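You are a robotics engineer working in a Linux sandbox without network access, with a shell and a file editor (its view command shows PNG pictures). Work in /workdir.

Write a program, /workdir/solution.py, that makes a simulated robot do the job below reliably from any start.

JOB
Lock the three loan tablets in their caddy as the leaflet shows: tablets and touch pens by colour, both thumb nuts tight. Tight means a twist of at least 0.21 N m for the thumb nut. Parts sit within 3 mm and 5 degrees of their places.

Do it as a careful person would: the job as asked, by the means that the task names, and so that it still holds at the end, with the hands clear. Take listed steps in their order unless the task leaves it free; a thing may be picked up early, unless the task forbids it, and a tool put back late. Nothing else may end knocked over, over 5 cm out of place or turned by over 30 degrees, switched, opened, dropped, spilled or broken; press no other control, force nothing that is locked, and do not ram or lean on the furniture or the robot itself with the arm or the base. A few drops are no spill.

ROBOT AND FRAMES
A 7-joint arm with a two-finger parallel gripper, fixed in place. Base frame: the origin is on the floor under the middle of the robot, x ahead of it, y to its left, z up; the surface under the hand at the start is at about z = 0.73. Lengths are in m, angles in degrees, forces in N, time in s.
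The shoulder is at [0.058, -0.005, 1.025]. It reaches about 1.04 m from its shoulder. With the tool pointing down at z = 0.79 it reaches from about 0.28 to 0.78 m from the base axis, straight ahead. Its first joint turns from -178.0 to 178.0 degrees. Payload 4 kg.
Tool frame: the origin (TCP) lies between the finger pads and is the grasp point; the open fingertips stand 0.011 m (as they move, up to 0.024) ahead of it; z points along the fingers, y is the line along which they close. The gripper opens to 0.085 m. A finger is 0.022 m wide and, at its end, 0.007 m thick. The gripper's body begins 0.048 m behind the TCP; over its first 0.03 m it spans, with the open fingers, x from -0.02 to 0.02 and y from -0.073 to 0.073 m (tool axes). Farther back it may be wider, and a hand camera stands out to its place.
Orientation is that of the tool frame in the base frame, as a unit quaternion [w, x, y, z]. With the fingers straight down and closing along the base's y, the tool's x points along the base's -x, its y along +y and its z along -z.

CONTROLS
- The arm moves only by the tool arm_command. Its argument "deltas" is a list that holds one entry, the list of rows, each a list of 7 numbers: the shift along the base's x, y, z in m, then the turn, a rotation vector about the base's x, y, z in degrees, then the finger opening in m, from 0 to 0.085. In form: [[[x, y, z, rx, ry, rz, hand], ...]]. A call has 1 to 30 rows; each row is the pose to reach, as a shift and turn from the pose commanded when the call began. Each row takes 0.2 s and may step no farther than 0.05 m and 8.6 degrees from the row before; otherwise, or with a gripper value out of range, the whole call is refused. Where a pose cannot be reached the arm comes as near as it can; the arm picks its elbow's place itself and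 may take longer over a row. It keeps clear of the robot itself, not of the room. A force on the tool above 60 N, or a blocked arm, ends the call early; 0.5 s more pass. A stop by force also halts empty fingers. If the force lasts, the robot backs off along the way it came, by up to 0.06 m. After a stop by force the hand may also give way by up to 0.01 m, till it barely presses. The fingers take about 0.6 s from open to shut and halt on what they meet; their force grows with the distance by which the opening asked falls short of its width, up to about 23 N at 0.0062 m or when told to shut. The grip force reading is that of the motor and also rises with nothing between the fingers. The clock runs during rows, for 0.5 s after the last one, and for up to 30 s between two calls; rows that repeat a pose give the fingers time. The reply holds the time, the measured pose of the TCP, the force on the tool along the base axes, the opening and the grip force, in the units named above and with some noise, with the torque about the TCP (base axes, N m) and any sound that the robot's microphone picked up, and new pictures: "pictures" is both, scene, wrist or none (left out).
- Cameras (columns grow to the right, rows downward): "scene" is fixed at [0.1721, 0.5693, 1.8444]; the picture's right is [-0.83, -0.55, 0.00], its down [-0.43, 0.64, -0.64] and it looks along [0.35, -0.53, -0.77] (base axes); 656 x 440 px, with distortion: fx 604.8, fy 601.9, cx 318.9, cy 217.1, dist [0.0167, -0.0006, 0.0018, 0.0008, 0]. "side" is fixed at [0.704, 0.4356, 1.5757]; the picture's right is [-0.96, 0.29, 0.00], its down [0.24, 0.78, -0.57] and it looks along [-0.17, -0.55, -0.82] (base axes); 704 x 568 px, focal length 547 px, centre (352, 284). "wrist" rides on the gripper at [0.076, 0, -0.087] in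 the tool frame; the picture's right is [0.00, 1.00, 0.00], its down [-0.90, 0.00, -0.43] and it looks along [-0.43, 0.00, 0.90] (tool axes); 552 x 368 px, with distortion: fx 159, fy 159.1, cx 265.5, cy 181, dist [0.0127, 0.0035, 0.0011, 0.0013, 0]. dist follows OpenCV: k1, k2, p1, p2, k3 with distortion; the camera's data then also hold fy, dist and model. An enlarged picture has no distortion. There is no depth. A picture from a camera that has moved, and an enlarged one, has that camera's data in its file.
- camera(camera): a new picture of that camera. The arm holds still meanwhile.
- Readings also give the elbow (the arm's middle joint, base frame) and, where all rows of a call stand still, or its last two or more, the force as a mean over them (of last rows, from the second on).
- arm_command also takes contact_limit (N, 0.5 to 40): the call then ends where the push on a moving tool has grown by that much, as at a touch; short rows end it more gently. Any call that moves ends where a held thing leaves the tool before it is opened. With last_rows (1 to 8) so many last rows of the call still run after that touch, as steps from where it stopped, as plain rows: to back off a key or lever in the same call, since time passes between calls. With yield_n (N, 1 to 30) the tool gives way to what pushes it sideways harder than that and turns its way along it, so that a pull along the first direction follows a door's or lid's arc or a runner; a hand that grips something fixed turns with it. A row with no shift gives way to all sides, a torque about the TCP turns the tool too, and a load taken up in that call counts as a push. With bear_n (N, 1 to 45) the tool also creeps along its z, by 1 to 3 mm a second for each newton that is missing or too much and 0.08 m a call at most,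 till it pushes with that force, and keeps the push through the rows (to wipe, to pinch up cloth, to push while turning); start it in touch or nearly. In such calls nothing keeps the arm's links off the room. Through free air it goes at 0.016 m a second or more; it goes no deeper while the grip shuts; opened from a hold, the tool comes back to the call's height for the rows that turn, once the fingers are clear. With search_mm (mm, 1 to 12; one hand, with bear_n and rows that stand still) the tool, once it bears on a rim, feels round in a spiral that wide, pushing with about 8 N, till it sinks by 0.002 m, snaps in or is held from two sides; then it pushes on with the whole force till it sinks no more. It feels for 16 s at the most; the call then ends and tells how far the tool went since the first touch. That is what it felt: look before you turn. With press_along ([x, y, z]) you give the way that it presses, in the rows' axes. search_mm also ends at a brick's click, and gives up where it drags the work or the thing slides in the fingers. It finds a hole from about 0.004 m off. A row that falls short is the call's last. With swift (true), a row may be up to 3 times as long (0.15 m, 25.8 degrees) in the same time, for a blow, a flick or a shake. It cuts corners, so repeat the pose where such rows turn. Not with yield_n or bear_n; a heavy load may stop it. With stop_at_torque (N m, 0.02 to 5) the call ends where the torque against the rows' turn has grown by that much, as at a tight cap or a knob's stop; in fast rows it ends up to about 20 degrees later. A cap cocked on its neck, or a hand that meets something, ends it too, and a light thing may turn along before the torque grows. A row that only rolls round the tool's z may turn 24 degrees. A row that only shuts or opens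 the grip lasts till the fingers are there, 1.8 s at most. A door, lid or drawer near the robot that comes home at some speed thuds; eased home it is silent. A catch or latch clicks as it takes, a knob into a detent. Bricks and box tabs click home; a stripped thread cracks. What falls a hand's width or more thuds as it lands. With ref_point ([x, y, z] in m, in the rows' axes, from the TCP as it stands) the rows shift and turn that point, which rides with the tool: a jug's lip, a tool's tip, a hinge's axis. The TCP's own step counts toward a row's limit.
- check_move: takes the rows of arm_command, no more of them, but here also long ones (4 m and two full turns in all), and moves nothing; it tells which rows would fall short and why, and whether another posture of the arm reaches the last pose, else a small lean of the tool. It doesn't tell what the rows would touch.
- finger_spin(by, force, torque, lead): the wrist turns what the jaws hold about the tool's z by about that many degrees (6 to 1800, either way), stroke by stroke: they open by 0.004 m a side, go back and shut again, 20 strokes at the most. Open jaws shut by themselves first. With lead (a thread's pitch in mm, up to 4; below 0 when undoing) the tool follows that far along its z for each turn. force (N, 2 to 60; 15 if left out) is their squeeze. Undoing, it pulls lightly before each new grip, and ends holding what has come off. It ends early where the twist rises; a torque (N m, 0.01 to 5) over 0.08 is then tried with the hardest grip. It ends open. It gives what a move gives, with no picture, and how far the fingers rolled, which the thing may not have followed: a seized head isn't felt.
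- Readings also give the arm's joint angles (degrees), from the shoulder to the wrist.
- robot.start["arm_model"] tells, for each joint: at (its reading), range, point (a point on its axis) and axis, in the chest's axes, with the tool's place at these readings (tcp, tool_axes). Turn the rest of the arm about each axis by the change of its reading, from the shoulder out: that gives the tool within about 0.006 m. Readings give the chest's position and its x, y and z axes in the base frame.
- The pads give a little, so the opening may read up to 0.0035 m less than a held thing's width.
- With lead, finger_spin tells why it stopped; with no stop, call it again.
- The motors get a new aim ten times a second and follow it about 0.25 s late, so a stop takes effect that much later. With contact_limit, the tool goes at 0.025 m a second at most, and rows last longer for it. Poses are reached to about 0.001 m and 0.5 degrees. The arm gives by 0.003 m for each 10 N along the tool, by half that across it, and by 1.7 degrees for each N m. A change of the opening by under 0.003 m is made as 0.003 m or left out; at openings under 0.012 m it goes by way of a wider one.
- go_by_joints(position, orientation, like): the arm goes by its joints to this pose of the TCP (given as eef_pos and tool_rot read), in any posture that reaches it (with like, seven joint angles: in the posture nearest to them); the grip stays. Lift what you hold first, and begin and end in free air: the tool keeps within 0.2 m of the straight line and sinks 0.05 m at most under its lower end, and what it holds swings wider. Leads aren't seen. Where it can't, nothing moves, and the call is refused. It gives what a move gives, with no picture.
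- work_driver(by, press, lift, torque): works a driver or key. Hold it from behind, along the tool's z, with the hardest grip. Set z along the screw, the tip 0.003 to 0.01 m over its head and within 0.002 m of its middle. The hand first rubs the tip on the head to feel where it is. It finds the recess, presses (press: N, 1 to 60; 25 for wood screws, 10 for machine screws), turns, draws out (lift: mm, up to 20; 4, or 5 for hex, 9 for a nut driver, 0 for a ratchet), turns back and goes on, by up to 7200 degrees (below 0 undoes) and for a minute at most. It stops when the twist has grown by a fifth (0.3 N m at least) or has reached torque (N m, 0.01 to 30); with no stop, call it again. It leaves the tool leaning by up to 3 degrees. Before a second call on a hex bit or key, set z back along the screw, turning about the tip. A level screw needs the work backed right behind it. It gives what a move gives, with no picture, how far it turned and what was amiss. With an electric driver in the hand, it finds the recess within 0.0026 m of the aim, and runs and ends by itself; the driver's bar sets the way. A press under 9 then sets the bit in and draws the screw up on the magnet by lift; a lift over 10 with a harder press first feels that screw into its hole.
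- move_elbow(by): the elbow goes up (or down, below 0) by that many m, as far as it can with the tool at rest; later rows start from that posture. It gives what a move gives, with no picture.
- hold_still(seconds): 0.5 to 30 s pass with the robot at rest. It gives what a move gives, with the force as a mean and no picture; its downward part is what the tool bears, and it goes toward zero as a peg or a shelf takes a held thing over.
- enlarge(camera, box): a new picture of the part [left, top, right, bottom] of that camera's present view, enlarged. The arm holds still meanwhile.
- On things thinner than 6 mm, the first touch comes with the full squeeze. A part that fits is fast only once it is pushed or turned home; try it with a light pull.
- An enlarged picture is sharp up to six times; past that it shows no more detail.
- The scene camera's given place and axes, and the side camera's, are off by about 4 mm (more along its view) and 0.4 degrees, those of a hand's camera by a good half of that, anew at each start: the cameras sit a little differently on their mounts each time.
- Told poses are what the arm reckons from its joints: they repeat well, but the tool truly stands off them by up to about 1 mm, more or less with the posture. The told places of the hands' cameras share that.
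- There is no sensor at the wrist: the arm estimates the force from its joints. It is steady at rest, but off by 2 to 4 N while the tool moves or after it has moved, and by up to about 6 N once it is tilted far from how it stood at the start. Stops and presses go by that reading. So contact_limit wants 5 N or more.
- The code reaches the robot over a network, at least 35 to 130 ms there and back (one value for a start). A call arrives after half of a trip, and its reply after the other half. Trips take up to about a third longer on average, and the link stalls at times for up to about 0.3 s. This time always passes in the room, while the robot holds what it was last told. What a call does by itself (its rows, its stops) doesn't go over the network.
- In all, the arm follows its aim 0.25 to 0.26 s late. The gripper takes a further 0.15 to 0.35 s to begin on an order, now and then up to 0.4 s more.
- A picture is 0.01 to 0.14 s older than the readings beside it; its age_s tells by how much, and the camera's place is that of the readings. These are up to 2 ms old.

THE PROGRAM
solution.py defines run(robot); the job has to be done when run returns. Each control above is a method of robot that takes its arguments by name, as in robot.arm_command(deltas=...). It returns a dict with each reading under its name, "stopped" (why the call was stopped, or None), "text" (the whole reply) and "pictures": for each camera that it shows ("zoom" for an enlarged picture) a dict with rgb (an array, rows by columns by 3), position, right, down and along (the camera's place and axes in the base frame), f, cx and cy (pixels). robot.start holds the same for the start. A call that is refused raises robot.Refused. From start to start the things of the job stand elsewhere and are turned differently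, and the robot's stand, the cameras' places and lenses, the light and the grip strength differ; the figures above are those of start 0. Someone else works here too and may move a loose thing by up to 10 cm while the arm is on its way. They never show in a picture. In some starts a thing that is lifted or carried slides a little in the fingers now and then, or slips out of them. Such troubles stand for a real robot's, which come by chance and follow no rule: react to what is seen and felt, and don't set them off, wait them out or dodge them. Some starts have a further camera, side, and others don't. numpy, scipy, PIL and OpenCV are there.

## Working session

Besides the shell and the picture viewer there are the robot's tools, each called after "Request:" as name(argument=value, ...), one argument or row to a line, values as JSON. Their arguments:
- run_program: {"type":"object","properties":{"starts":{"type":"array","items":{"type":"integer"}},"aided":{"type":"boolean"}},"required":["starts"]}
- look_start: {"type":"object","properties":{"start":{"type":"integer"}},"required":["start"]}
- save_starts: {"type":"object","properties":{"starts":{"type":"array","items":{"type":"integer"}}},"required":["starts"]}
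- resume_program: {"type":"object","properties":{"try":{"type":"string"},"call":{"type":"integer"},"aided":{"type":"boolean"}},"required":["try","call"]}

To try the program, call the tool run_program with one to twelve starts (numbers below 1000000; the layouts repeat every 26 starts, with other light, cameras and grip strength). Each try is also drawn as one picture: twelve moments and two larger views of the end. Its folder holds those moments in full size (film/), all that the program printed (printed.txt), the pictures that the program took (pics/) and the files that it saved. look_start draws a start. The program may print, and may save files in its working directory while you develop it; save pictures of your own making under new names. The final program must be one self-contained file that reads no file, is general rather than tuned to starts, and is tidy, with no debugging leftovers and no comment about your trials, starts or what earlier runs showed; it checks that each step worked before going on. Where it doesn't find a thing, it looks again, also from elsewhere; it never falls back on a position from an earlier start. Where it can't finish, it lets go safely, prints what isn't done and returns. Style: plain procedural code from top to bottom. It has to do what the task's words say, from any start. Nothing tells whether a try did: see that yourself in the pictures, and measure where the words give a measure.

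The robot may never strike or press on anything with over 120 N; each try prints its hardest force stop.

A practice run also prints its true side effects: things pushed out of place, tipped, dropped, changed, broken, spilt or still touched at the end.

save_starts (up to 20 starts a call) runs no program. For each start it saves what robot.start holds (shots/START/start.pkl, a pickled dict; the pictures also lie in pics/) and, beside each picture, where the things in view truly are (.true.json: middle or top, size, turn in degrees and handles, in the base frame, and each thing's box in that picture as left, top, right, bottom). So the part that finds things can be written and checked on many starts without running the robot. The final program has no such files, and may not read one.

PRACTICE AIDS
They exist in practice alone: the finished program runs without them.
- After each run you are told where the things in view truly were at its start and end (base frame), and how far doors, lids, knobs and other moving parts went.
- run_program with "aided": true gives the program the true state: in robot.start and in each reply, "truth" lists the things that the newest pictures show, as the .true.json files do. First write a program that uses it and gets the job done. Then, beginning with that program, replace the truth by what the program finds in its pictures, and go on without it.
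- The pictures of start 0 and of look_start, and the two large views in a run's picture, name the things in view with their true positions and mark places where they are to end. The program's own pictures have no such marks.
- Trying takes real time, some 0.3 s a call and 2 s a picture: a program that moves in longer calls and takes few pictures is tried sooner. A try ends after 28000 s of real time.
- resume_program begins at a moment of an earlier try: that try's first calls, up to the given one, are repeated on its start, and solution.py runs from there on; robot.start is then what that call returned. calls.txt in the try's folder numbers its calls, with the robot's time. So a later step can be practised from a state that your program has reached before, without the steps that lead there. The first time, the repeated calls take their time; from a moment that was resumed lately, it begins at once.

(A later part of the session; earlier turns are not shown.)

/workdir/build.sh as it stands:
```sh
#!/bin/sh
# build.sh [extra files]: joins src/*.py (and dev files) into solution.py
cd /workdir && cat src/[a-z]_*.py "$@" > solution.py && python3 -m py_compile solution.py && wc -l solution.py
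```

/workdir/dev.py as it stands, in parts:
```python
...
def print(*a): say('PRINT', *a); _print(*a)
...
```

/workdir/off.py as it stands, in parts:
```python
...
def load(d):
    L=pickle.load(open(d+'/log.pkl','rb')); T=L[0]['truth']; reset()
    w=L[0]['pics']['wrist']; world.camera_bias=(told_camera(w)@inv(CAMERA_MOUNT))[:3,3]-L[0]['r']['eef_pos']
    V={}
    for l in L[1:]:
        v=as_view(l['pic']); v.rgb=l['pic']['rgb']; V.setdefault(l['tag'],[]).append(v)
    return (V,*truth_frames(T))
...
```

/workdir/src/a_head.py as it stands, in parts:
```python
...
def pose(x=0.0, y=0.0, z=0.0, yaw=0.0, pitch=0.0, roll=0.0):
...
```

Request:
run_program(
  starts=[0,1,2,3,4,5,6,7,8,9,10,24],
  aided=true,
)

```text
start 0: the program ran to its end; ended at 2532 s after 945 calls; force stops 0; side effects: none; picture: runs/055_start0/film.png
truly, at the start (base frame, m): caddy base middle [0.627, -0.327, 0.815], turned -90.0 degrees; loan tablet middle [0.605, -0.017, 0.803], turned -90.0 degrees; loan tablet middle [0.605, 0.015, 0.803], turned -90.0 degrees; loan tablet middle [0.605, 0.048, 0.803], turned -90.0 degrees; divider middle [0.605, 0.08, 0.776], turned -90.0 degrees; divider middle [0.605, 0.107, 0.776], turned -90.0 degrees; divider middle [0.605, 0.134, 0.776], turned -90.0 degrees; divider middle [0.605, 0.161, 0.776], turned -90.0 degrees; touch pen middle [0.63, 0.22, 0.789], turned -90.0 degrees; touch pen middle [0.67, 0.22, 0.789], turned -90.0 degrees; touch pen middle [0.71, 0.22, 0.789], turned -90.0 degrees; lock bar middle [0.652, -0.162, 0.736], turned 9.0 degrees; spacer sleeve middle [0.744, 0.222, 0.748], turned 137.0 degrees; spacer sleeve middle [0.739, 0.18, 0.748], turned -32.0 degrees; thumb nut middle [0.429, -0.193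, 0.737], turned 105.0 degrees; thumb nut middle [0.445, -0.104, 0.737], turned -85.0 degrees
truly, at the end (base frame, m): caddy base middle [0.622, -0.327, 0.815], turned -90.0 degrees; loan tablet middle [0.635, -0.326, 0.805], turned -90.0 degrees; loan tablet middle [0.635, -0.367, 0.805], turned -90.0 degrees; loan tablet middle [0.636, -0.287, 0.805], turned -90.0 degrees; divider middle [0.636, -0.307, 0.778], turned -90.0 degrees; divider middle [0.583, -0.345, 0.794], turned -90.0 degrees; divider middle [0.636, -0.267, 0.778], turned -91.0 degrees; divider middle [0.635, -0.387, 0.778], turned -90.0 degrees; touch pen middle [0.508, -0.365, 0.791], turned -105.0 degrees; touch pen middle [0.508, -0.286, 0.791], turned -34.0 degrees; touch pen middle [0.508, -0.325, 0.791], turned -105.0 degrees; lock bar middle [0.636, -0.327, 0.882], turned -91.0 degrees; spacer sleeve middle [0.637, -0.239, 0.858], turned 124.0 degrees; spacer sleeve middle [0.635, -0.415, 0.858], turned -106.0 degrees; thumb nut middle [0.636, -0.239, 0.895], turned 128.0 degrees; thumb nut middle [0.635, -0.415, 0.895], turned -92.0 degrees
divider: the arm was stopped on its way (stopped in row 8: the held thing left the tool; the commanded pose is now the measured one)
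divider: the arm was stopped on its way (stopped in row 6: the force on the tool changed by as much as was asked; the commanded pose now lies on the row's line, as far along as the tool got)
divider: it does not go into its slot
FALL pink touch pen idx 7 call 481 t 13.1
pink touch pen: the arm was stopped on its way (the held thing left the tool)
FALL sleeve idx 11 call 627 t 5.8
sleeve: it did not come up flat between the fingers (the held thing left the tool)
Done: the tablets are locked in their caddy.

start 1: the program ran to its end; ended at 1564 s after 623 calls; force stops 0; side effects: none; picture: runs/055_start1/film.png
truly, at the start (base frame, m): caddy base middle [0.621, -0.505, 0.815], turned -97.0 degrees; loan tablet middle [0.605, -0.217, 0.803], turned -90.0 degrees; loan tablet middle [0.605, -0.185, 0.803], turned -90.0 degrees; loan tablet middle [0.605, -0.152, 0.803], turned -90.0 degrees; divider middle [0.605, -0.12, 0.776], turned -90.0 degrees; divider middle [0.605, -0.093, 0.776], turned -90.0 degrees; divider middle [0.605, -0.066, 0.776], turned -90.0 degrees; divider middle [0.605, -0.039, 0.776], turned -90.0 degrees; touch pen middle [0.63, 0.02, 0.789], turned -90.0 degrees; touch pen middle [0.67, 0.02, 0.789], turned -90.0 degrees; touch pen middle [0.71, 0.02, 0.789], turned -90.0 degrees; lock bar middle [0.6, -0.359, 0.736], turned 0.0 degrees; spacer sleeve middle [0.755, -0.121, 0.748], turned -16.0 degrees; spacer sleeve middle [0.397, -0.068, 0.748], turned 136.0 degrees; thumb nut middle [0.339, -0.388, 0.737], turned -131.0 degrees; thumb nut middle [0.519, -0.293, 0.737], turned -78.0 degrees
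truly, at the end (base frame, m): caddy base middle [0.621, -0.505, 0.815], turned -97.0 degrees; loan tablet middle [0.605, -0.217, 0.803], turned -90.0 degrees; loan tablet middle [0.605, -0.185, 0.803], turned -90.0 degrees; loan tablet middle [0.605, -0.152, 0.803], turned -90.0 degrees; divider middle [0.605, -0.12, 0.776], turned -90.0 degrees; divider middle [0.605, -0.093, 0.776], turned -90.0 degrees; divider middle [0.605, -0.066, 0.776], turned -90.0 degrees; divider middle [0.51, -0.579, 0.758], turned 74.0 degrees; touch pen middle [0.63, 0.02, 0.789], turned -90.0 degrees; touch pen middle [0.67, 0.02, 0.789], turned -90.0 degrees; touch pen middle [0.71, 0.02, 0.789], turned -90.0 degrees; lock bar middle [0.6, -0.359, 0.736], turned 0.0 degrees; spacer sleeve middle [0.755, -0.121, 0.748], turned -16.0 degrees; spacer sleeve middle [0.397, -0.068, 0.748], turned 136.0 degrees; thumb nut middle [0.339, -0.388, 0.737], turned -131.0 degrees; thumb nut middle [0.519, -0.293, 0.737], turned -78.0 degrees
FALL divider idx 0 call 33 t 10.1
divider: the arm was stopped on its way (the held thing left the tool)
divider: it was not found
divider: it is no longer where it was
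divider: it does not go into its slot
divider: it does not go into its slot
divider: it does not go into its slot
divider: the arm fell short of its pose
divider: it has left the fingers
Stopped at divider: it does not stay in its place.
Not done: divider, divider, divider, divider, pink tablet, teal tablet, yellow tablet, pink touch pen, teal touch pen, yellow touch pen, sleeve, sleeve, lock bar, thumb nut, thumb nut

start 2: the program ran to its end; ended at 1860 s after 608 calls; force stops 0; side effects: none; picture: runs/055_start2/film.png
truly, at the start (base frame, m): caddy base middle [0.606, -0.114, 0.815], turned -88.0 degrees; loan tablet middle [0.605, 0.183, 0.803], turned -90.0 degrees; loan tablet middle [0.605, 0.215, 0.803], turned -90.0 degrees; loan tablet middle [0.605, 0.248, 0.803], turned -90.0 degrees; divider middle [0.605, 0.28, 0.776], turned -90.0 degrees; divider middle [0.605, 0.307, 0.776], turned -90.0 degrees; divider middle [0.605, 0.334, 0.776], turned -90.0 degrees; divider middle [0.605, 0.361, 0.776], turned -90.0 degrees; touch pen middle [0.63, 0.42, 0.789], turned -90.0 degrees; touch pen middle [0.67, 0.42, 0.789], turned -90.0 degrees; touch pen middle [0.71, 0.42, 0.789], turned -90.0 degrees; lock bar middle [0.659, 0.066, 0.736], turned 172.0 degrees; spacer sleeve middle [0.565, 0.413, 0.748], turned -84.0 degrees; spacer sleeve middle [0.463, 0.388, 0.748], turned 166.0 degrees; thumb nut middle [0.302, 0.068, 0.737], turned 4.0 degrees; thumb nut middle [0.433, 0.052, 0.737], turned -160.0 degrees
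truly, at the end (base frame, m): caddy base middle [0.606, -0.114, 0.815], turned -88.0 degrees; loan tablet middle [0.605, 0.183, 0.803], turned -90.0 degrees; loan tablet middle [0.605, 0.215, 0.803], turned -90.0 degrees; loan tablet middle [0.605, 0.248, 0.803], turned -90.0 degrees; divider middle [0.572, 0.321, 0.76], turned 15.0 degrees; divider middle [0.62, -0.134, 0.778], turned -88.0 degrees; divider middle [0.617, -0.054, 0.778], turned 92.0 degrees; divider middle [0.622, -0.174, 0.778], turned -88.0 degrees; touch pen middle [0.634, 0.424, 0.789], turned -79.0 degrees; touch pen middle [0.67, 0.42, 0.789], turned -90.0 degrees; touch pen middle [0.71, 0.42, 0.789], turned -90.0 degrees; lock bar middle [0.659, 0.066, 0.736], turned 172.0 degrees; spacer sleeve middle [0.559, 0.426, 0.748], turned -93.0 degrees; spacer sleeve middle [0.463, 0.388, 0.748], turned 166.0 degrees; thumb nut middle [0.302, 0.068, 0.737], turned 4.0 degrees; thumb nut middle [0.433, 0.052, 0.737], turned -160.0 degrees
FALL divider idx 1 call 56 t 8.4
divider: the arm was stopped on its way (the held thing left the tool)
FALL divider idx 3 call 310 t 7.9
divider: the arm was stopped on its way (the held thing left the tool)
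Stopped at divider: it does not stay in its place.
Not done: divider, pink tablet, teal tablet, yellow tablet, pink touch pen, teal touch pen, yellow touch pen, sleeve, sleeve, lock bar, thumb nut, thumb nut

start 3: the program ran to its end; ended at 811 s after 350 calls; force stops 0; side effects: none; picture: runs/055_start3/film.png
truly, at the start (base frame, m): caddy base middle [0.608, -0.114, 0.815], turned 82.0 degrees; loan tablet middle [0.605, 0.183, 0.803], turned -90.0 degrees; loan tablet middle [0.605, 0.215, 0.803], turned -90.0 degrees; loan tablet middle [0.605, 0.248, 0.803], turned -90.0 degrees; divider middle [0.605, 0.28, 0.776], turned -90.0 degrees; divider middle [0.605, 0.307, 0.776], turned -90.0 degrees; divider middle [0.605, 0.334, 0.776], turned -90.0 degrees; divider middle [0.605, 0.361, 0.776], turned -90.0 degrees; touch pen middle [0.63, 0.42, 0.789], turned -90.0 degrees; touch pen middle [0.67, 0.42, 0.789], turned -90.0 degrees; touch pen middle [0.71, 0.42, 0.789], turned -90.0 degrees; lock bar middle [0.459, 0.058, 0.736], turned -177.0 degrees; spacer sleeve middle [0.441, 0.296, 0.748], turned -86.0 degrees; spacer sleeve middle [0.745, 0.31, 0.748], turned -104.0 degrees; thumb nut middle [0.317, 0.07, 0.737], turned -70.0 degrees; thumb nut middle [0.588, 0.131, 0.737], turned 43.0 degrees
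truly, at the end (base frame, m): caddy base middle [0.608, -0.114, 0.815], turned 82.0 degrees; loan tablet middle [0.605, 0.183, 0.803], turned -90.0 degrees; loan tablet middle [0.605, 0.215, 0.803], turned -90.0 degrees; loan tablet middle [0.605, 0.248, 0.803], turned -90.0 degrees; divider middle [0.605, 0.28, 0.776], turned -90.0 degrees; divider middle [0.606, 0.367, 0.76], turned 90.0 degrees; divider middle [0.586, -0.171, 0.778], turned -98.0 degrees; divider middle [0.602, -0.052, 0.778], turned -98.0 degrees; touch pen middle [0.634, 0.424, 0.789], turned -79.0 degrees; touch pen middle [0.672, 0.422, 0.789], turned -91.0 degrees; touch pen middle [0.71, 0.42, 0.789], turned -90.0 degrees; lock bar middle [0.459, 0.058, 0.736], turned -177.0 degrees; spacer sleeve middle [0.441, 0.296, 0.748], turned -86.0 degrees; spacer sleeve middle [0.745, 0.31, 0.748], turned -104.0 degrees; thumb nut middle [0.317, 0.07, 0.737], turned -70.0 degrees; thumb nut middle [0.588, 0.131, 0.737], turned 43.0 degrees
FALL divider idx 0 call 30 t 6.6
divider: the arm was stopped on its way (the held thing left the tool)
FALL divider idx 2 call 160 t 10.3
divider: the arm was stopped on its way (the held thing left the tool)
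divider: it is no longer where it was
divider: the fingers shut on nothing
divider: the fingers shut on nothing
divider: the fingers shut on nothing
divider: the fingers shut on nothing
divider: the fingers shut on nothing
divider: the fingers shut on nothing
divider: the fingers shut on nothing
Stopped at divider: it does not stay in its place.
Not done: divider, divider, pink tablet, teal tablet, yellow tablet, pink touch pen, teal touch pen, yellow touch pen, sleeve, sleeve, lock bar, thumb nut, thumb nut

start 4: the program ran to its end; ended at 589 s after 265 calls; force stops 0; side effects: none; picture: runs/055_start4/film.png
truly, at the start (base frame, m): caddy base middle [0.62, -0.118, 0.815], turned -88.0 degrees; loan tablet middle [0.605, 0.183, 0.803], turned -90.0 degrees; loan tablet middle [0.605, 0.215, 0.803], turned -90.0 degrees; loan tablet middle [0.605, 0.248, 0.803], turned -90.0 degrees; divider middle [0.605, 0.28, 0.776], turned -90.0 degrees; divider middle [0.605, 0.307, 0.776], turned -90.0 degrees; divider middle [0.605, 0.334, 0.776], turned -90.0 degrees; divider middle [0.605, 0.361, 0.776], turned -90.0 degrees; touch pen middle [0.63, 0.42, 0.789], turned -90.0 degrees; touch pen middle [0.67, 0.42, 0.789], turned -90.0 degrees; touch pen middle [0.71, 0.42, 0.789], turned -90.0 degrees; lock bar middle [0.612, 0.034, 0.736], turned 2.0 degrees; spacer sleeve middle [0.502, 0.077, 0.748], turned 164.0 degrees; spacer sleeve middle [0.55, 0.087, 0.748], turned 37.0 degrees; thumb nut middle [0.45, 0.079, 0.737], turned -114.0 degrees; thumb nut middle [0.437, 0.026, 0.737], turned 175.0 degrees
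truly, at the end (base frame, m): caddy base middle [0.619, -0.118, 0.815], turned -89.0 degrees; loan tablet middle [0.605, 0.183, 0.803], turned -90.0 degrees; loan tablet middle [0.605, 0.215, 0.803], turned -90.0 degrees; loan tablet middle [0.605, 0.248, 0.803], turned -90.0 degrees; divider middle [0.605, 0.28, 0.776], turned -90.0 degrees; divider middle [0.605, 0.307, 0.776], turned -90.0 degrees; divider middle [0.604, 0.376, 0.76], turned 90.0 degrees; divider middle [0.634, -0.178, 0.778], turned -89.0 degrees; touch pen middle [0.634, 0.424, 0.789], turned -124.0 degrees; touch pen middle [0.67, 0.42, 0.789], turned -90.0 degrees; touch pen middle [0.71, 0.42, 0.789], turned -90.0 degrees; lock bar middle [0.612, 0.034, 0.736], turned 2.0 degrees; spacer sleeve middle [0.502, 0.077, 0.748], turned 164.0 degrees; spacer sleeve middle [0.55, 0.087, 0.748], turned 37.0 degrees; thumb nut middle [0.45, 0.079, 0.737], turned -114.0 degrees; thumb nut middle [0.437, 0.026, 0.737], turned 175.0 degrees
FALL divider idx 0 call 30 t 7.2
divider: the arm was stopped on its way (the held thing left the tool)
FALL divider idx 1 call 132 t 10.1
divider: the arm was stopped on its way (the held thing left the tool)
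divider: there is no room or reach to grip it
divider: there is no room or reach to grip it
divider: there is no room or reach to grip it
divider: there is no room or reach to grip it
divider: there is no room or reach to grip it
divider: there is no room or reach to grip it
divider: there is no room or reach to grip it
divider: there is no room or reach to grip it
Stopped at divider: it does not stay in its place.
Not done: divider, divider, divider, pink tablet, teal tablet, yellow tablet, pink touch pen, teal touch pen, yellow touch pen, sleeve, sleeve, lock bar, thumb nut, thumb nut

start 5: the program ran to its end; ended at 2699 s after 1004 calls; force stops 0; side effects: none; picture: runs/055_start5/film.png
truly, at the start (base frame, m): caddy base middle [0.67, -0.181, 0.815], turned -96.0 degrees; loan tablet middle [0.655, 0.133, 0.803], turned -90.0 degrees; loan tablet middle [0.655, 0.165, 0.803], turned -90.0 degrees; loan tablet middle [0.655, 0.198, 0.803], turned -90.0 degrees; divider middle [0.655, 0.23, 0.776], turned -90.0 degrees; divider middle [0.655, 0.257, 0.776], turned -90.0 degrees; divider middle [0.655, 0.284, 0.776], turned -90.0 degrees; divider middle [0.655, 0.311, 0.776], turned -90.0 degrees; touch pen middle [0.68, 0.37, 0.789], turned -90.0 degrees; touch pen middle [0.72, 0.37, 0.789], turned -90.0 degrees; touch pen middle [0.76, 0.37, 0.789], turned -90.0 degrees; lock bar middle [0.634, -0.015, 0.736], turned 6.0 degrees; spacer sleeve middle [0.419, 0.176, 0.748], turned 153.0 degrees; spacer sleeve middle [0.469, 0.157, 0.748], turned 76.0 degrees; thumb nut middle [0.542, 0.07, 0.737], turned -138.0 degrees; thumb nut middle [0.616, 0.091, 0.737], turned -73.0 degrees
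truly, at the end (base frame, m): caddy base middle [0.67, -0.181, 0.815], turned -96.0 degrees; loan tablet middle [0.683, -0.182, 0.805], turned -96.0 degrees; loan tablet middle [0.679, -0.222, 0.805], turned -96.0 degrees; loan tablet middle [0.688, -0.143, 0.805], turned -96.0 degrees; divider middle [0.686, -0.162, 0.778], turned -96.0 degrees; divider middle [0.682, -0.203, 0.778], turned -96.0 degrees; divider middle [0.69, -0.122, 0.778], turned -96.0 degrees; divider middle [0.678, -0.242, 0.778], turned -96.0 degrees; touch pen middle [0.553, -0.209, 0.791], turned -125.0 degrees; touch pen middle [0.56, -0.13, 0.791], turned -13.0 degrees; touch pen middle [0.556, -0.17, 0.791], turned 32.0 degrees; lock bar middle [0.684, -0.182, 0.882], turned -96.0 degrees; spacer sleeve middle [0.693, -0.095, 0.858], turned 115.0 degrees; spacer sleeve middle [0.675, -0.27, 0.858], turned -61.0 degrees; thumb nut middle [0.542, 0.07, 0.737], turned -138.0 degrees; thumb nut middle [0.68, -0.256, 0.898], turned -70.0 degrees
FALL divider idx 1 call 56 t 6.9
divider: the arm was stopped on its way (the held thing left the tool)
FALL pink touch pen idx 7 call 260 t 15.2
pink touch pen: the arm was stopped on its way (the held thing left the tool)
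FALL teal touch pen idx 8 call 325 t 12.2
teal touch pen: the arm was stopped on its way (the held thing left the tool)
FALL sleeve idx 10 call 423 t 12.7
sleeve: the arm was stopped on its way (the held thing left the tool)
sleeve: the arm fell short of its pose
FALL lock bar idx 12 call 641 t 17.6
lock bar: the arm was stopped on its way (the held thing left the tool)
FALL thumb nut idx 13 call 672 t 13.9
thumb nut: the arm was stopped on its way (the held thing left the tool)
thumb nut: it was not found
thumb nut: it was not found
Stopped at thumb nut: it was not found.
Not done: thumb nut, thumb nut

start 6: the program ran to its end; ended at 1434 s after 547 calls; force stops 0; side effects: none; picture: runs/055_start6/film.png
truly, at the start (base frame, m): caddy base middle [0.565, -0.172, 0.815], turned -92.0 degrees; loan tablet middle [0.605, 0.133, 0.803], turned -90.0 degrees; loan tablet middle [0.605, 0.165, 0.803], turned -90.0 degrees; loan tablet middle [0.605, 0.198, 0.803], turned -90.0 degrees; divider middle [0.605, 0.23, 0.776], turned -90.0 degrees; divider middle [0.605, 0.257, 0.776], turned -90.0 degrees; divider middle [0.605, 0.284, 0.776], turned -90.0 degrees; divider middle [0.605, 0.311, 0.776], turned -90.0 degrees; touch pen middle [0.63, 0.37, 0.789], turned -90.0 degrees; touch pen middle [0.67, 0.37, 0.789], turned -90.0 degrees; touch pen middle [0.71, 0.37, 0.789], turned -90.0 degrees; lock bar middle [0.654, 0.028, 0.736], turned -20.0 degrees; spacer sleeve middle [0.743, 0.212, 0.748], turned 162.0 degrees; spacer sleeve middle [0.377, 0.19, 0.748], turned -103.0 degrees; thumb nut middle [0.418, 0.105, 0.737], turned -11.0 degrees; thumb nut middle [0.467, -0.011, 0.737], turned -33.0 degrees
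truly, at the end (base frame, m): caddy base middle [0.564, -0.172, 0.815], turned -92.0 degrees; loan tablet middle [0.605, 0.133, 0.803], turned -90.0 degrees; loan tablet middle [0.605, 0.165, 0.803], turned -90.0 degrees; loan tablet middle [0.605, 0.198, 0.803], turned -90.0 degrees; divider middle [0.56, 0.271, 0.76], turned 1.0 degrees; divider middle [0.578, -0.192, 0.778], turned 88.0 degrees; divider middle [0.58, -0.113, 0.778], turned -92.0 degrees; divider middle [0.576, -0.233, 0.778], turned -92.0 degrees; touch pen middle [0.632, 0.374, 0.789], turned -79.0 degrees; touch pen middle [0.67, 0.37, 0.789], turned -90.0 degrees; touch pen middle [0.71, 0.37, 0.789], turned -90.0 degrees; lock bar middle [0.654, 0.028, 0.736], turned -20.0 degrees; spacer sleeve middle [0.743, 0.212, 0.748], turned 162.0 degrees; spacer sleeve middle [0.377, 0.19, 0.748], turned -103.0 degrees; thumb nut middle [0.418, 0.105, 0.737], turned -11.0 degrees; thumb nut middle [0.467, -0.011, 0.737], turned -33.0 degrees
FALL divider idx 0 call 30 t 9.4
divider: the arm was stopped on its way (the held thing left the tool)
FALL divider idx 1 call 139 t 5.9
divider: it did not come up flat between the fingers (the held thing left the tool)
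FALL divider idx 2 call 181 t 6.8
divider: the arm was stopped on its way (the held thing left the tool)
divider: row 1 steps farther than a row can; nothing moved
divider: the arm fell short of its pose
FALL divider idx 3 call 253 t 9.7
divider: the arm was stopped on its way (the held thing left the tool)
Stopped at divider: it does not stay in its place.
Not done: divider, pink tablet, teal tablet, yellow tablet, pink touch pen, teal touch pen, yellow touch pen, sleeve, sleeve, lock bar, thumb nut, thumb nut

start 7: the program ran to its end; ended at 1979 s after 717 calls; force stops 0; side effects: none; picture: runs/055_start7/film.png
truly, at the start (base frame, m): caddy base middle [0.706, 0.265, 0.815], turned -36.0 degrees; loan tablet middle [0.511, 0.486, 0.803], turned -45.0 degrees; loan tablet middle [0.488, 0.509, 0.803], turned -45.0 degrees; loan tablet middle [0.465, 0.532, 0.803], turned -45.0 degrees; divider middle [0.442, 0.555, 0.776], turned -45.0 degrees; divider middle [0.423, 0.574, 0.776], turned -45.0 degrees; divider middle [0.404, 0.593, 0.776], turned -45.0 degrees; divider middle [0.385, 0.612, 0.776], turned -45.0 degrees; touch pen middle [0.361, 0.672, 0.789], turned -45.0 degrees; touch pen middle [0.389, 0.7, 0.789], turned -45.0 degrees; touch pen middle [0.417, 0.728, 0.789], turned -45.0 degrees; lock bar middle [0.616, 0.415, 0.736], turned 38.0 degrees; spacer sleeve middle [0.377, 0.435, 0.748], turned -61.0 degrees; spacer sleeve middle [0.413, 0.388, 0.748], turned 16.0 degrees; thumb nut middle [0.535, 0.167, 0.737], turned -76.0 degrees; thumb nut middle [0.461, 0.319, 0.737], turned -165.0 degrees
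truly, at the end (base frame, m): caddy base middle [0.706, 0.265, 0.815], turned -36.0 degrees; loan tablet middle [0.714, 0.275, 0.805], turned -36.0 degrees; loan tablet middle [0.746, 0.252, 0.805], turned -35.0 degrees; loan tablet middle [0.681, 0.299, 0.805], turned -36.0 degrees; divider middle [0.698, 0.287, 0.778], turned -36.0 degrees; divider middle [0.731, 0.265, 0.778], turned -35.0 degrees; divider middle [0.666, 0.311, 0.778], turned -36.0 degrees; divider middle [0.762, 0.242, 0.779], turned -36.0 degrees; touch pen middle [0.673, 0.149, 0.791], turned 107.0 degrees; touch pen middle [0.607, 0.195, 0.791], turned -97.0 degrees; touch pen middle [0.64, 0.172, 0.791], turned -66.0 degrees; lock bar middle [0.616, 0.415, 0.736], turned 38.0 degrees; spacer sleeve middle [0.858, 0.23, 0.738], turned -43.0 degrees; spacer sleeve middle [0.413, 0.388, 0.748], turned 16.0 degrees; thumb nut middle [0.535, 0.167, 0.737], turned -75.0 degrees; thumb nut middle [0.461, 0.319, 0.737], turned -165.0 degrees
FALL divider idx 1 call 60 t 9.0
divider: the arm was stopped on its way (the held thing left the tool)
FALL divider idx 2 call 142 t 7.2
divider: the arm was stopped on its way (the held thing left the tool)
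FALL divider idx 3 call 226 t 5.9
divider: it did not come up flat between the fingers (the held thing left the tool)
FALL pink touch pen idx 7 call 382 t 16.9
pink touch pen: the arm was stopped on its way (the held thing left the tool)
FALL yellow touch pen idx 9 call 470 t 10.5
yellow touch pen: the arm was stopped on its way (the held thing left the tool)
FALL sleeve idx 10 call 543 t 16.6
sleeve: the arm was stopped on its way (the held thing left the tool)
sleeve: there is no room or reach to grip it
sleeve: there is no room or reach to grip it
sleeve: there is no room or reach to grip it
sleeve: there is no room or reach to grip it
sleeve: there is no room or reach to grip it
sleeve: there is no room or reach to grip it
sleeve: there is no room or reach to grip it
sleeve: there is no room or reach to grip it
Stopped at sleeve: it does not stay in its place.
Not done: sleeve, sleeve, lock bar, thumb nut, thumb nut

start 8: the program ran to its end; ended at 1468 s after 607 calls; force stops 0; side effects: none; picture: runs/055_start8/film.png
truly, at the start (base frame, m): caddy base middle [0.649, -0.213, 0.815], turned -86.0 degrees; loan tablet middle [0.655, 0.083, 0.803], turned -90.0 degrees; loan tablet middle [0.655, 0.115, 0.803], turned -90.0 degrees; loan tablet middle [0.655, 0.148, 0.803], turned -90.0 degrees; divider middle [0.655, 0.18, 0.776], turned -90.0 degrees; divider middle [0.655, 0.207, 0.776], turned -90.0 degrees; divider middle [0.655, 0.234, 0.776], turned -90.0 degrees; divider middle [0.655, 0.261, 0.776], turned -90.0 degrees; touch pen middle [0.68, 0.32, 0.789], turned -90.0 degrees; touch pen middle [0.72, 0.32, 0.789], turned -90.0 degrees; touch pen middle [0.76, 0.32, 0.789], turned -90.0 degrees; lock bar middle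 [0.627, -0.049, 0.736], turned -6.0 degrees; spacer sleeve middle [0.452, 0.151, 0.748], turned -150.0 degrees; spacer sleeve middle [0.549, 0.311, 0.748], turned -166.0 degrees; thumb nut middle [0.538, 0.037, 0.737], turned 14.0 degrees; thumb nut middle [0.59, 0.031, 0.737], turned -87.0 degrees
truly, at the end (base frame, m): caddy base middle [0.648, -0.213, 0.815], turned -86.0 degrees; loan tablet middle [0.662, -0.212, 0.805], turned -86.0 degrees; loan tablet middle [0.664, -0.252, 0.805], turned -86.0 degrees; loan tablet middle [0.659, -0.172, 0.805], turned -86.0 degrees; divider middle [0.65, 0.221, 0.76], turned 50.0 degrees; divider middle [0.663, -0.232, 0.778], turned -86.0 degrees; divider middle [0.657, -0.152, 0.778], turned -86.0 degrees; divider middle [0.666, -0.272, 0.778], turned -86.0 degrees; touch pen middle [0.681, 0.324, 0.789], turned -79.0 degrees; touch pen middle [0.783, 0.366, 0.735], turned 73.0 degrees; touch pen middle [0.76, 0.32, 0.789], turned -90.0 degrees; lock bar middle [0.627, -0.049, 0.736], turned -6.0 degrees; spacer sleeve middle [0.452, 0.151, 0.748], turned -150.0 degrees; spacer sleeve middle [0.549, 0.311, 0.748], turned -166.0 degrees; thumb nut middle [0.538, 0.037, 0.737], turned 14.0 degrees; thumb nut middle [0.59, 0.031, 0.737], turned -87.0 degrees
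FALL divider idx 0 call 30 t 6.5
divider: the arm was stopped on its way (the held thing left the tool)
FALL divider idx 3 call 190 t 8.2
divider: the arm was stopped on its way (the held thing left the tool)
FALL pink touch pen idx 7 call 472 t 10.3
pink touch pen: the arm was stopped on its way (the held thing left the tool)
pink touch pen: there is no room or reach to grip it
pink touch pen: there is no room or reach to grip it
pink touch pen: there is no room or reach to grip it
pink touch pen: there is no room or reach to grip it
pink touch pen: there is no room or reach to grip it
pink touch pen: there is no room or reach to grip it
pink touch pen: there is no room or reach to grip it
pink touch pen: there is no room or reach to grip it
Stopped at pink touch pen: it does not stay in its place.
Not done: pink touch pen, teal touch pen, yellow touch pen, sleeve, sleeve, lock bar, thumb nut, thumb nut

start 9: the program ran to its end; ended at 817 s after 361 calls; force stops 0; side effects: none; picture: runs/055_start9/film.png
truly, at the start (base frame, m): caddy base middle [0.649, -0.155, 0.815], turned -92.0 degrees; loan tablet middle [0.655, 0.133, 0.803], turned -90.0 degrees; loan tablet middle [0.655, 0.165, 0.803], turned -90.0 degrees; loan tablet middle [0.655, 0.198, 0.803], turned -90.0 degrees; divider middle [0.655, 0.23, 0.776], turned -90.0 degrees; divider middle [0.655, 0.257, 0.776], turned -90.0 degrees; divider middle [0.655, 0.284, 0.776], turned -90.0 degrees; divider middle [0.655, 0.311, 0.776], turned -90.0 degrees; touch pen middle [0.68, 0.37, 0.789], turned -90.0 degrees; touch pen middle [0.72, 0.37, 0.789], turned -90.0 degrees; touch pen middle [0.76, 0.37, 0.789], turned -90.0 degrees; lock bar middle [0.632, 0.019, 0.736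], turned 0.0 degrees; spacer sleeve middle [0.609, 0.338, 0.748], turned 140.0 degrees; spacer sleeve middle [0.457, 0.168, 0.748], turned -69.0 degrees; thumb nut middle [0.465, -0.013, 0.737], turned 20.0 degrees; thumb nut middle [0.516, 0.071, 0.737], turned -84.0 degrees
truly, at the end (base frame, m): caddy base middle [0.648, -0.155, 0.815], turned -92.0 degrees; loan tablet middle [0.662, -0.156, 0.805], turned -92.0 degrees; loan tablet middle [0.661, -0.196, 0.805], turned -92.0 degrees; loan tablet middle [0.663, -0.116, 0.805], turned -92.0 degrees; divider middle [0.663, -0.135, 0.778], turned -92.0 degrees; divider middle [0.661, -0.174, 0.779], turned -92.0 degrees; divider middle [0.664, -0.096, 0.778], turned -92.0 degrees; divider middle [0.659, -0.216, 0.778], turned -92.0 degrees; touch pen middle [0.679, 0.37, 0.789], turned -90.0 degrees; touch pen middle [0.695, 0.405, 0.753], turned 29.0 degrees; touch pen middle [0.76, 0.37, 0.789], turned -90.0 degrees; lock bar middle [0.632, 0.019, 0.736], turned 0.0 degrees; spacer sleeve middle [0.609, 0.338, 0.748], turned 140.0 degrees; spacer sleeve middle [0.457, 0.168, 0.748], turned -69.0 degrees; thumb nut middle [0.465, -0.013, 0.737], turned 20.0 degrees; thumb nut middle [0.516, 0.071, 0.737], turned -84.0 degrees
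FALL pink touch pen idx 7 call 214 t 8.5
pink touch pen: the arm was stopped on its way (the held thing left the tool)
pink touch pen: there is no room or reach to grip it
pink touch pen: there is no room or reach to grip it
pink touch pen: there is no room or reach to grip it
pink touch pen: there is no room or reach to grip it
pink touch pen: there is no room or reach to grip it
pink touch pen: there is no room or reach to grip it
pink touch pen: there is no room or reach to grip it
pink touch pen: there is no room or reach to grip it
Stopped at pink touch pen: it does not stay in its place.
Not done: pink touch pen, teal touch pen, yellow touch pen, sleeve, sleeve, lock bar, thumb nut, thumb nut

start 10: the program ran to its end; ended at 2038 s after 744 calls; force stops 0; side effects: none; picture: runs/055_start10/film.png
truly, at the start (base frame, m): caddy base middle [0.68, 0.251, 0.815], turned -66.0 degrees; loan tablet middle [0.511, 0.486, 0.803], turned -45.0 degrees; loan tablet middle [0.488, 0.509, 0.803], turned -45.0 degrees; loan tablet middle [0.465, 0.532, 0.803], turned -45.0 degrees; divider middle [0.442, 0.555, 0.776], turned -45.0 degrees; divider middle [0.423, 0.574, 0.776], turned -45.0 degrees; divider middle [0.404, 0.593, 0.776], turned -45.0 degrees; divider middle [0.385, 0.612, 0.776], turned -45.0 degrees; touch pen middle [0.361, 0.672, 0.789], turned -45.0 degrees; touch pen middle [0.389, 0.7, 0.789], turned -45.0 degrees; touch pen middle [0.417, 0.728, 0.789], turned -45.0 degrees; lock bar middle [0.585, 0.416, 0.736], turned 47.0 degrees; spacer sleeve middle [0.356, 0.399, 0.748], turned -151.0 degrees; spacer sleeve middle [0.327, 0.446, 0.748], turned 137.0 degrees; thumb nut middle [0.39, 0.244, 0.737], turned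 142.0 degrees; thumb nut middle [0.513, 0.427, 0.737], turned 55.0 degrees
truly, at the end (base frame, m): caddy base middle [0.68, 0.251, 0.815], turned -66.0 degrees; loan tablet middle [0.693, 0.256, 0.805], turned -66.0 degrees; loan tablet middle [0.71, 0.22, 0.805], turned -66.0 degrees; loan tablet middle [0.676, 0.293, 0.805], turned -66.0 degrees; divider middle [0.685, 0.275, 0.778], turned -66.0 degrees; divider middle [0.701, 0.239, 0.778], turned -66.0 degrees; divider middle [0.668, 0.311, 0.778], turned -66.0 degrees; divider middle [0.717, 0.202, 0.778], turned -66.0 degrees; touch pen middle [0.593, 0.168, 0.791], turned -81.0 degrees; touch pen middle [0.56, 0.241, 0.791], turned -14.0 degrees; touch pen middle [0.576, 0.204, 0.791], turned -66.0 degrees; lock bar middle [0.693, 0.257, 0.882], turned -66.0 degrees; spacer sleeve middle [0.657, 0.337, 0.858], turned -163.0 degrees; spacer sleeve middle [0.729, 0.177, 0.858], turned 84.0 degrees; thumb nut middle [0.657, 0.337, 0.895], turned 139.0 degrees; thumb nut middle [0.729, 0.176, 0.895], turned 101.0 degrees
FALL pink touch pen idx 7 call 206 t 17.1
pink touch pen: the arm was stopped on its way (the held thing left the tool)
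FALL sleeve idx 11 call 361 t 10.4
sleeve: the arm was stopped on its way (the held thing left the tool)
Done: the tablets are locked in their caddy.

start 24: the program ran to its end; ended at 1333 s after 478 calls; force stops 0; side effects: none; picture: runs/055_start24/film.png
truly, at the start (base frame, m): caddy base middle [0.592, -0.098, 0.815], turned -105.0 degrees; loan tablet middle [0.605, 0.183, 0.803], turned -90.0 degrees; loan tablet middle [0.605, 0.215, 0.803], turned -90.0 degrees; loan tablet middle [0.605, 0.248, 0.803], turned -90.0 degrees; divider middle [0.605, 0.28, 0.776], turned -90.0 degrees; divider middle [0.605, 0.307, 0.776], turned -90.0 degrees; divider middle [0.605, 0.334, 0.776], turned -90.0 degrees; divider middle [0.605, 0.361, 0.776], turned -90.0 degrees; touch pen middle [0.63, 0.42, 0.789], turned -90.0 degrees; touch pen middle [0.67, 0.42, 0.789], turned -90.0 degrees; touch pen middle [0.71, 0.42, 0.789], turned -90.0 degrees; lock bar middle [0.747, 0.168, 0.736], turned 95.0 degrees; spacer sleeve middle [0.423, 0.33, 0.748], turned -36.0 degrees; spacer sleeve middle [0.577, 0.389, 0.748], turned 28.0 degrees; thumb nut middle [0.442, 0.121, 0.737], turned 90.0 degrees; thumb nut middle [0.507, 0.075, 0.737], turned -85.0 degrees
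truly, at the end (base frame, m): caddy base middle [0.592, -0.098, 0.815], turned -105.0 degrees; loan tablet middle [0.605, 0.183, 0.803], turned -90.0 degrees; loan tablet middle [0.605, 0.215, 0.803], turned -90.0 degrees; loan tablet middle [0.605, 0.248, 0.803], turned -90.0 degrees; divider middle [0.513, 0.316, 0.76], turned 119.0 degrees; divider middle [0.601, -0.121, 0.778], turned -105.0 degrees; divider middle [0.621, -0.044, 0.778], turned -105.0 degrees; divider middle [0.59, -0.16, 0.778], turned -105.0 degrees; touch pen middle [0.63, 0.424, 0.789], turned -101.0 degrees; touch pen middle [0.67, 0.42, 0.789], turned -90.0 degrees; touch pen middle [0.71, 0.42, 0.789], turned -90.0 degrees; lock bar middle [0.747, 0.168, 0.736], turned 95.0 degrees; spacer sleeve middle [0.421, 0.33, 0.748], turned -36.0 degrees; spacer sleeve middle [0.577, 0.389, 0.748], turned 28.0 degrees; thumb nut middle [0.442, 0.121, 0.737], turned 90.0 degrees; thumb nut middle [0.507, 0.075, 0.737], turned -85.0 degrees
FALL divider idx 0 call 30 t 7.9
divider: the arm was stopped on its way (the held thing left the tool)
FALL divider idx 3 call 199 t 9.0
divider: the arm was stopped on its way (the held thing left the tool)
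Stopped at divider: it does not stay in its place.
Not done: divider, pink tablet, teal tablet, yellow tablet, pink touch pen, teal touch pen, yellow touch pen, sleeve, sleeve, lock bar, thumb nut, thumb nut
```

```bash
cd /workdir
cat > cs.sh <<'EOF'
#!/bin/sh
# cs.sh RUN START FROM_T TO_T : compact story of a run
awk -v a=${3:-0} -v b=${4:-99999} '$1>=a && $1<=b' runs/0$1_start$2/dev.txt | grep -v "   v[0-9]* base\|spot \(sleeve\|thumb\|lock\)\|SLID #\|back to\|turned to\|wiggled\|held TRUE\|before release\|MOVE FAILED" | grep -v "v[0-9]* \(divider\|tablet\|touch pen\|sleeve\|lock bar\|thumb nut\) \[.*\] 0\.[0-5]" | sed 's/np.float64//g; s/0000000000[0-9]*//g; s/the commanded pose.*//; s/array//; s/  */ /g' | cut -c1-${5:-150}
EOF
sh cs.sh 55 0 150 1000 | grep -v "v[0-9]* \(sleeve\|lock bar\|thumb nut\)" | head -90
```

```text
 162.8 lowered, left 0.0 [ 0.3 -0. ] F [-0.4, 1.1, 0.2] call 60
 176.3 lowered, left 0.6 [0.3 0.1] F [1.1, 0.8, 1.6] call 63
 176.3 slot_in None left 0.6
 182.0 after release TRUE [-1.1 0.4 -0.8] tilt 0
 184.0 v17 divider [-0.2 -0. 0. -0.1] 1.00 TRUE [-1.4 0.2 -0.8] tilt 0
 184.0 INSTALL divider None [ 0. -20.] call 69
 190.0 v18 divider [-0.5 0.2 0. 0. ] 1.00 TRUE [-0.7 -0.3 -0.8] tilt 0
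 190.0 grip (24, 0.026, 0, -7) 0 0 ease 3.9
 194.9 v19 divider [ 0. -0. 0. 0.] 0.64 TRUE [-0.7 -0.3 -0.8] tilt 0
 201.8 taken gap 0.0052 hold [0.1 0. 0.1] F 20.8 call 77
 223.5 lowered, left -0.1 [-0.3 0.5] F [0.3, 0.3, 0.9] call 84
 237.1 lowered, left 3.9 [ 0.7 -0.3] F [-2.7, 1.8, 5.2] call 87
 237.1 slot_in None left 3.9
 247.6 #90 arm_command ["stopped in row 19: the force on the tool changed by as much as was asked; 
 247.6 lowered, left 4.2 [0.8 0. ] F [-0.7, 0.4, 2.9] call 90
 254.8 SQUARED [-5.5 0. -0.1] TRUE [-6.4 -0.3 -0.8] tilt 0
 260.4 lowered, left -0.1 [0.6 0.1] F [0.0, 1.6, 0.4] call 98
 274.2 #101 arm_command ["stopped in row 8: the force on the tool changed by as much as was asked; 
 274.2 lowered, left 7.3 [ 4.4 -0.2] F [0.4, 0.6, 1.8] call 101
 274.2 slot_in None left 7.3
 283.9 #104 arm_command ["stopped in row 18: the force on the tool changed by as much as was asked; 
 283.9 lowered, left 7.0 [0.7 0.1] F [0.1, -0.4, 0.3] call 104
 291.4 SQUARED [-1.1 -0. -0.4] TRUE [-9. 0.2 -0.8] tilt 0
 297.1 lowered, left -0.2 [-0.4 -0.8] F [-1.4, 2.4, 0.1] call 112
 310.4 #115 arm_command ["stopped in row 7: the force on the tool changed by as much as was asked; 
 310.4 lowered, left 7.8 [0.7 0. ] F [-2.5, 0.3, 2.5] call 115
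 310.4 slot_in None left 7.8
 319.7 #118 arm_command ["stopped in row 15: the force on the tool changed by as much as was asked; 
 319.7 lowered, left 8.3 [ 0.7 -0.6] F [-2.5, 0.0, 1.7] call 118
 327.1 SQUARED [-5.1 0. -0.5] TRUE [-18. 0.1 -0.6] tilt 0
 332.8 lowered, left 0.2 [0.4 0.3] F [0.8, 0.3, 0.6] call 126
 346.4 #129 arm_command ["stopped in row 8: the force on the tool changed by as much as was asked; 
 346.4 lowered, left 7.2 [0.9 0.1] F [-1.7, 0.3, 2.5] call 129
 346.4 slot_in None left 7.2
 355.9 #132 arm_command ["stopped in row 17: the force on the tool changed by as much as was asked; 
 355.9 lowered, left 7.3 [0.3 0.4] F [-1.1, 1.0, -0.1] call 132
 363.6 SQUARED [-5. 0. 0.1] TRUE [-27. 0.2 0. ] tilt 0
 365.9 #139 arm_command ['stopped in row 8: the held thing left the tool; 
 365.9 PRINT divider: the arm was stopped on its way (stopped in row 8: the held thing left the tool; 
 405.1 v32 stray divider [ 29.7 -375.6 36.2] axis [ 2.1 4.7 57.1] 0.19 0.11 TRUE [ 0.7 27.7 9.3] tilt 0
 405.1 grip (24, 0.026, -0.006, 0) 0 0 ease 3.9
 415.0 #163 arm_command ["stopped in row 6: the force on the tool changed by as much as was asked; 
 415.0 PRINT divider: the arm was stopped on its way (stopped in row 6: the force on the tool changed by as much as was asked; 
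 430.9 v38 divider [ 0. 0. 0. -0.3] 0.72 TRUE [-22.2 0.1 11.2] tilt 9
 443.2 v39 stray divider [ 13.3 -363.1 59.2] axis [ 8.9 0.4 56.6] 0.77 0.61 TRUE [ 6.2 -0.6 -0.5] tilt 9
 574.0 grip (24, 0.026, 0, 0) 0 0 ease 3.9
 587.5 taken gap 0.004 hold [-0.3 0. 0.3] F 19.3 call 220
 604.0 lowered, left -0.5 [-0.2 0.3] F [-1.2, 0.6, -0.1] call 227
 617.4 #230 arm_command ["stopped in row 7: the force on the tool changed by as much as was asked; 
 617.4 lowered, left 8.3 [ 0.2 -0.4] F [-2.1, 1.0, 0.9] call 230
 617.4 slot_in None left 8.3
 626.6 #233 arm_command ["stopped in row 16: the force on the tool changed by as much as was asked; 
 626.6 lowered, left 8.5 [0.9 0.4] F [-1.6, 1.4, 1.0] call 233
 634.3 SQUARED [-4.7 -0. 0.1] TRUE [-13.6 0.1 0.1] tilt 0
 639.9 lowered, left -0.1 [ 0. -0.6] F [-0.4, 1.9, 0.1] call 241
 653.5 #244 arm_command ["stopped in row 8: the force on the tool changed by as much as was asked; 
 653.5 lowered, left 7.4 [ 0.2 -0.3] F [-1.1, 1.1, 0.3] call 244
 653.5 slot_in None left 7.4
 662.8 #247 arm_command ["stopped in row 16: the force on the tool changed by as much as was asked; 
 662.8 lowered, left 7.9 [0.7 0.6] F [-1.8, 0.5, 0.3] call 247
 670.4 SQUARED [-4.7 0. 0.1] TRUE [-22.2 0.4 -0.6] tilt 0
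 675.9 lowered, left -0.1 [0.6 0. ] F [-0.9, 0.8, 0.3] call 255
 689.6 lowered, left 6.9 [ 1.8 -0.2] F [-2.8, 1.7, 12.5] call 258
 689.6 slot_in None left 6.9
 701.0 #262 arm_command ["stopped in row 17: the force on the tool changed by as much as was asked; 
 701.0 lowered, left 6.4 [ 1.2 -0.6] F [-0.8, 1.3, -0.2] call 262
 708.6 SQUARED [-5.6 0. 0.5] TRUE [-31.3 0.3 -0.2] tilt 0
 714.1 lowered, left 0.1 [0.3 0.8] F [-0.5, 0.4, -1.4] call 270
 727.8 lowered, left 5.6 [ 1.7 -0.3] F [-1.5, 1.7, 9.8] call 273
 727.8 slot_in None left 5.6
 739.3 #277 arm_command ["stopped in row 19: the force on the tool changed by as much as was asked; 
 739.3 lowered, left 5.6 [ 1.7 -1. ] F [-0.6, 0.4, -0.4] call 277
 746.8 SQUARED [-4.5 -0. 0.2] TRUE [-39.1 0.6 -0.4] tilt 0
 752.6 lowered, left 0.3 [ 0.2 -0.5] F [0.5, 1.6, -2.2] call 285
 766.4 lowered, left 4.5 [ 2.1 -0. ] F [0.5, 1.1, 7.3] call 288
 766.4 slot_in None left 4.5
 778.1 lowered, left 4.6 [ 0.8 -0.5] F [-2.6, 0.5, 4.5] call 292
 787.2 SQUARED [-4.3 0. -2.1] TRUE [-43.3 0.2 -15.8] tilt 0
 787.2 PRINT divider: it does not go into its slot
 805.1 lowered, left 3.4 [ 0.8 -0.3] F [1.5, 0.3, 5.5] call 307
 805.1 slot_in None left 27.8
 812.0 #310 arm_command ["stopped in row 10: the force on the tool changed by as much as was asked; 
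 812.0 lowered, left 17.7 [-0.1 -0.5] F [0.6, 0.4, -0.6] call 310
 820.6 SQUARED [-5.8 0. -0.2] TRUE [-50.2 -0.2 -0. ] tilt 0
 826.2 lowered, left -0.3 [-0.2 0. ] F [-1.3, 2.1, -0.7] call 318
 839.9 lowered, left 3.1 [ 2.5 -0.2] F [0.9, 1.1, 5.5] call 321
 839.9 slot_in None left 3.1
 851.8 lowered, left 3.0 [ 0.3 -0.6] F [-0.6, 1.4, 4.2] call 325
 860.8 SQUARED [-4.7 -0. -1.4] TRUE [-59.9 0.1 -0.2] tilt 0
 866.4 lowered, left -0.0 [ 0.1 -0.1] F [-1.8, -0.3, -0.9] call 334
```

```bash
cd /workdir && python3 - <<'EOF'
import pickle
L=pickle.load(open('runs/055_start0/log.pkl','rb'))
print([(i,l['call']) for i,l in enumerate(L) if 'square_up' in l['tag']])
EOF
grep -h SQUARED runs/0[3-5]*/dev.txt | grep -v "^ *[0-9.]* *$" | wc -l; for f in runs/03[3-9]*/dev.txt runs/055*/dev.txt; do grep -H SQUARED $f | head -2; done | cut -c6-110 | head -50; python3 lv.py 55:0/21,23,25+54:9/22 2 450
```

```text
[(21, 94), (23, 108), (25, 122), (27, 136), (58, 237), (60, 251), (62, 266), (64, 281), (66, 297), (69, 314), (71, 330), (83, 393), (95, 455)]
134
033_start32/dev.txt: 369.2   SQUARED [ 0.   0.  -0.2] TRUE [-1.  -0.3 -0.1] tilt 0
033_start32/dev.txt: 461.2   SQUARED [-0.   0.   0.1] TRUE [-0.   0.1 -0.2] tilt 0
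033_start34/dev.txt: 254.5   SQUARED [-0.2  0.  -0.4] TRUE [-1.5 -0.5  0.3] tilt 0
033_start39/dev.txt: 318.2   SQUARED [-0.1  0.  -0.4] TRUE [ 3.8  0.3 -0.7] tilt 0
033_start39/dev.txt: 351.8   SQUARED [-0.   0.  -0.5] TRUE [ 4.2  0.5 -0.2] tilt 0
033_start40/dev.txt: 125.7   SQUARED [-0.   0.  -0.3] TRUE [-0.7 -0.5  0.1] tilt 0
033_start40/dev.txt: 226.4   SQUARED [ 0.   0.  -0.5] TRUE [-1.9  0.2 -0.5] tilt 0
033_start42/dev.txt: 128.7   SQUARED [ 0.4  0.  -1.9] TRUE [-1.8  0.2 -1.9] tilt 0
033_start42/dev.txt: 224.1   SQUARED [-0.2  0.  -1.1] TRUE [-0.9 -0.3 -1.3] tilt 0
033_start45/dev.txt: 315.4   SQUARED [-0.4  0.  -0.2] TRUE [-1.3 -0.5  0.1] tilt 0
033_start45/dev.txt: 410.5   SQUARED [-0.1  0.   0.5] TRUE [-1.1 -0.5  0.7] tilt 0
035_start10/dev.txt: 118.4   SQUARED [ 0.5  0.  -0.3] TRUE [-1.2 -0.4 -1.2] tilt 0
035_start10/dev.txt: 194.9   SQUARED [-0.3  0.   0.3] TRUE [-1.  -0.1 -0.6] tilt 0
035_start22/dev.txt: 109.2   SQUARED [-0.   0.  -0.4] TRUE [-1.1  0.  -0.1] tilt 0
035_start22/dev.txt: 188.2   SQUARED [-0.5  0.  -0.4] TRUE [-0.5  0.2 -0.2] tilt 0
035_start3/dev.txt:  98.2   SQUARED [-0.6  0.  -0.3] TRUE [-1.1  0.7 -0.9] tilt 0
035_start3/dev.txt: 176.6   SQUARED [-0.3  0.  -0.3] TRUE [-0.9  0.5 -0.5] tilt 0
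035_start39/dev.txt: 101.7   SQUARED [-0.1  0.  -0.2] TRUE [-0.9  0.5 -0.3] tilt 0
035_start39/dev.txt: 180.0   SQUARED [-0.5  0.  -0.1] TRUE [-0.5 -0.3 -0.2] tilt 0
035_start40/dev.txt: 102.8   SQUARED [0.1 0.  0.1] TRUE [-0.4 -0.4 -0.7] tilt 0
035_start40/dev.txt: 181.6   SQUARED [-0.4  0.   0.1] TRUE [-1.7 -0.3 -0.2] tilt 0
038_start0/dev.txt: 105.8   SQUARED [-1.  -0.  -0.7] TRUE [-1.  -0.2 -0.1] tilt 0
038_start6/dev.txt: 113.3   SQUARED [-0.7 -0.   0.1] TRUE [-0.2 -0.5  0.1] tilt 0
038_start7/dev.txt: 132.7   SQUARED [-0.1  0.  -0.8] TRUE [ 0.2 -0.7 -0.4] tilt 0
039_start54/dev.txt: 486.6   SQUARED [-0.1 -0.  -0.4] 
039_start58/dev.txt: 126.2   SQUARED [-1.4 -0.  -0.1] 
039_start58/dev.txt: 288.7   SQUARED [ 0.2 -0.  -0.9] 
039_start68/dev.txt: 434.4   SQUARED [-0.7 -0.  -0.3] 
039_start73/dev.txt: 178.4   SQUARED [ 0.4 -0.  -0. ] 
055_start0/dev.txt: 254.8   SQUARED [-5.5  0.  -0.1] TRUE [-6.4 -0.3 -0.8] tilt 0
055_start0/dev.txt: 291.4   SQUARED [-1.1 -0.  -0.4] TRUE [-9.   0.2 -0.8] tilt 0
055_start1/dev.txt: 702.6   SQUARED [-1.5 -0.  -0. ] TRUE [-28.1  -0.3  -0.9] tilt 0
055_start1/dev.txt: 741.7   SQUARED [-1.1 -0.  -0.4] TRUE [-34.6  -0.3   0.1] tilt 0
055_start2/dev.txt: 934.2   SQUARED [-2.6 -0.  -1.2] TRUE [-1.4  0.2 -0.3] tilt 0
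055_start24/dev.txt: 395.2   SQUARED [-0.8 -0.  -0.5] TRUE [-0.7  0.4 -0.2] tilt 0
055_start3/dev.txt: 314.9   SQUARED [-0.3 -0.   0.1] TRUE [-1.3  0.5  0.8] tilt 0
055_start4/dev.txt: 224.7   SQUARED [-1.   0.  -0.2] TRUE [-1.2  1.3  0.5] tilt 0
055_start4/dev.txt: 277.7   SQUARED [-0.3 -0.  -1.4] TRUE [-0.2  0.7  0.5] tilt 0
055_start5/dev.txt: 291.5   SQUARED [ 0.4 -0.  -0.2] TRUE [1.4 0.2 1.3] tilt 0
055_start6/dev.txt: 335.8   SQUARED [-0.9 -0.   0.4] TRUE [-1.4  0.1  1.1] tilt 0
055_start6/dev.txt: 460.2   SQUARED [ 3.7 -0.  -0.1] TRUE [-0.5 -0.7 -0.4] tilt 0
055_start7/dev.txt: 309.9   SQUARED [-1.5 -0.  -0.7] TRUE [-0.3  0.2 -0.4] tilt 0
055_start7/dev.txt: 528.6   SQUARED [-2.1 -0.   0.6] TRUE [-0.2 -0.3  1.7] tilt 0
055_start8/dev.txt: 229.2   SQUARED [-1.8  0.   0.3] TRUE [-1.4  0.3  0.3] tilt 0
055_start8/dev.txt: 275.5   SQUARED [ 1.8 -0.   0.5] TRUE [-1.5 -0.3  1.1] tilt 0
055_start9/dev.txt: 126.5   SQUARED [-1.5 -0.   0.1] TRUE [ 0.2  0.4 -0. ] tilt 0
```

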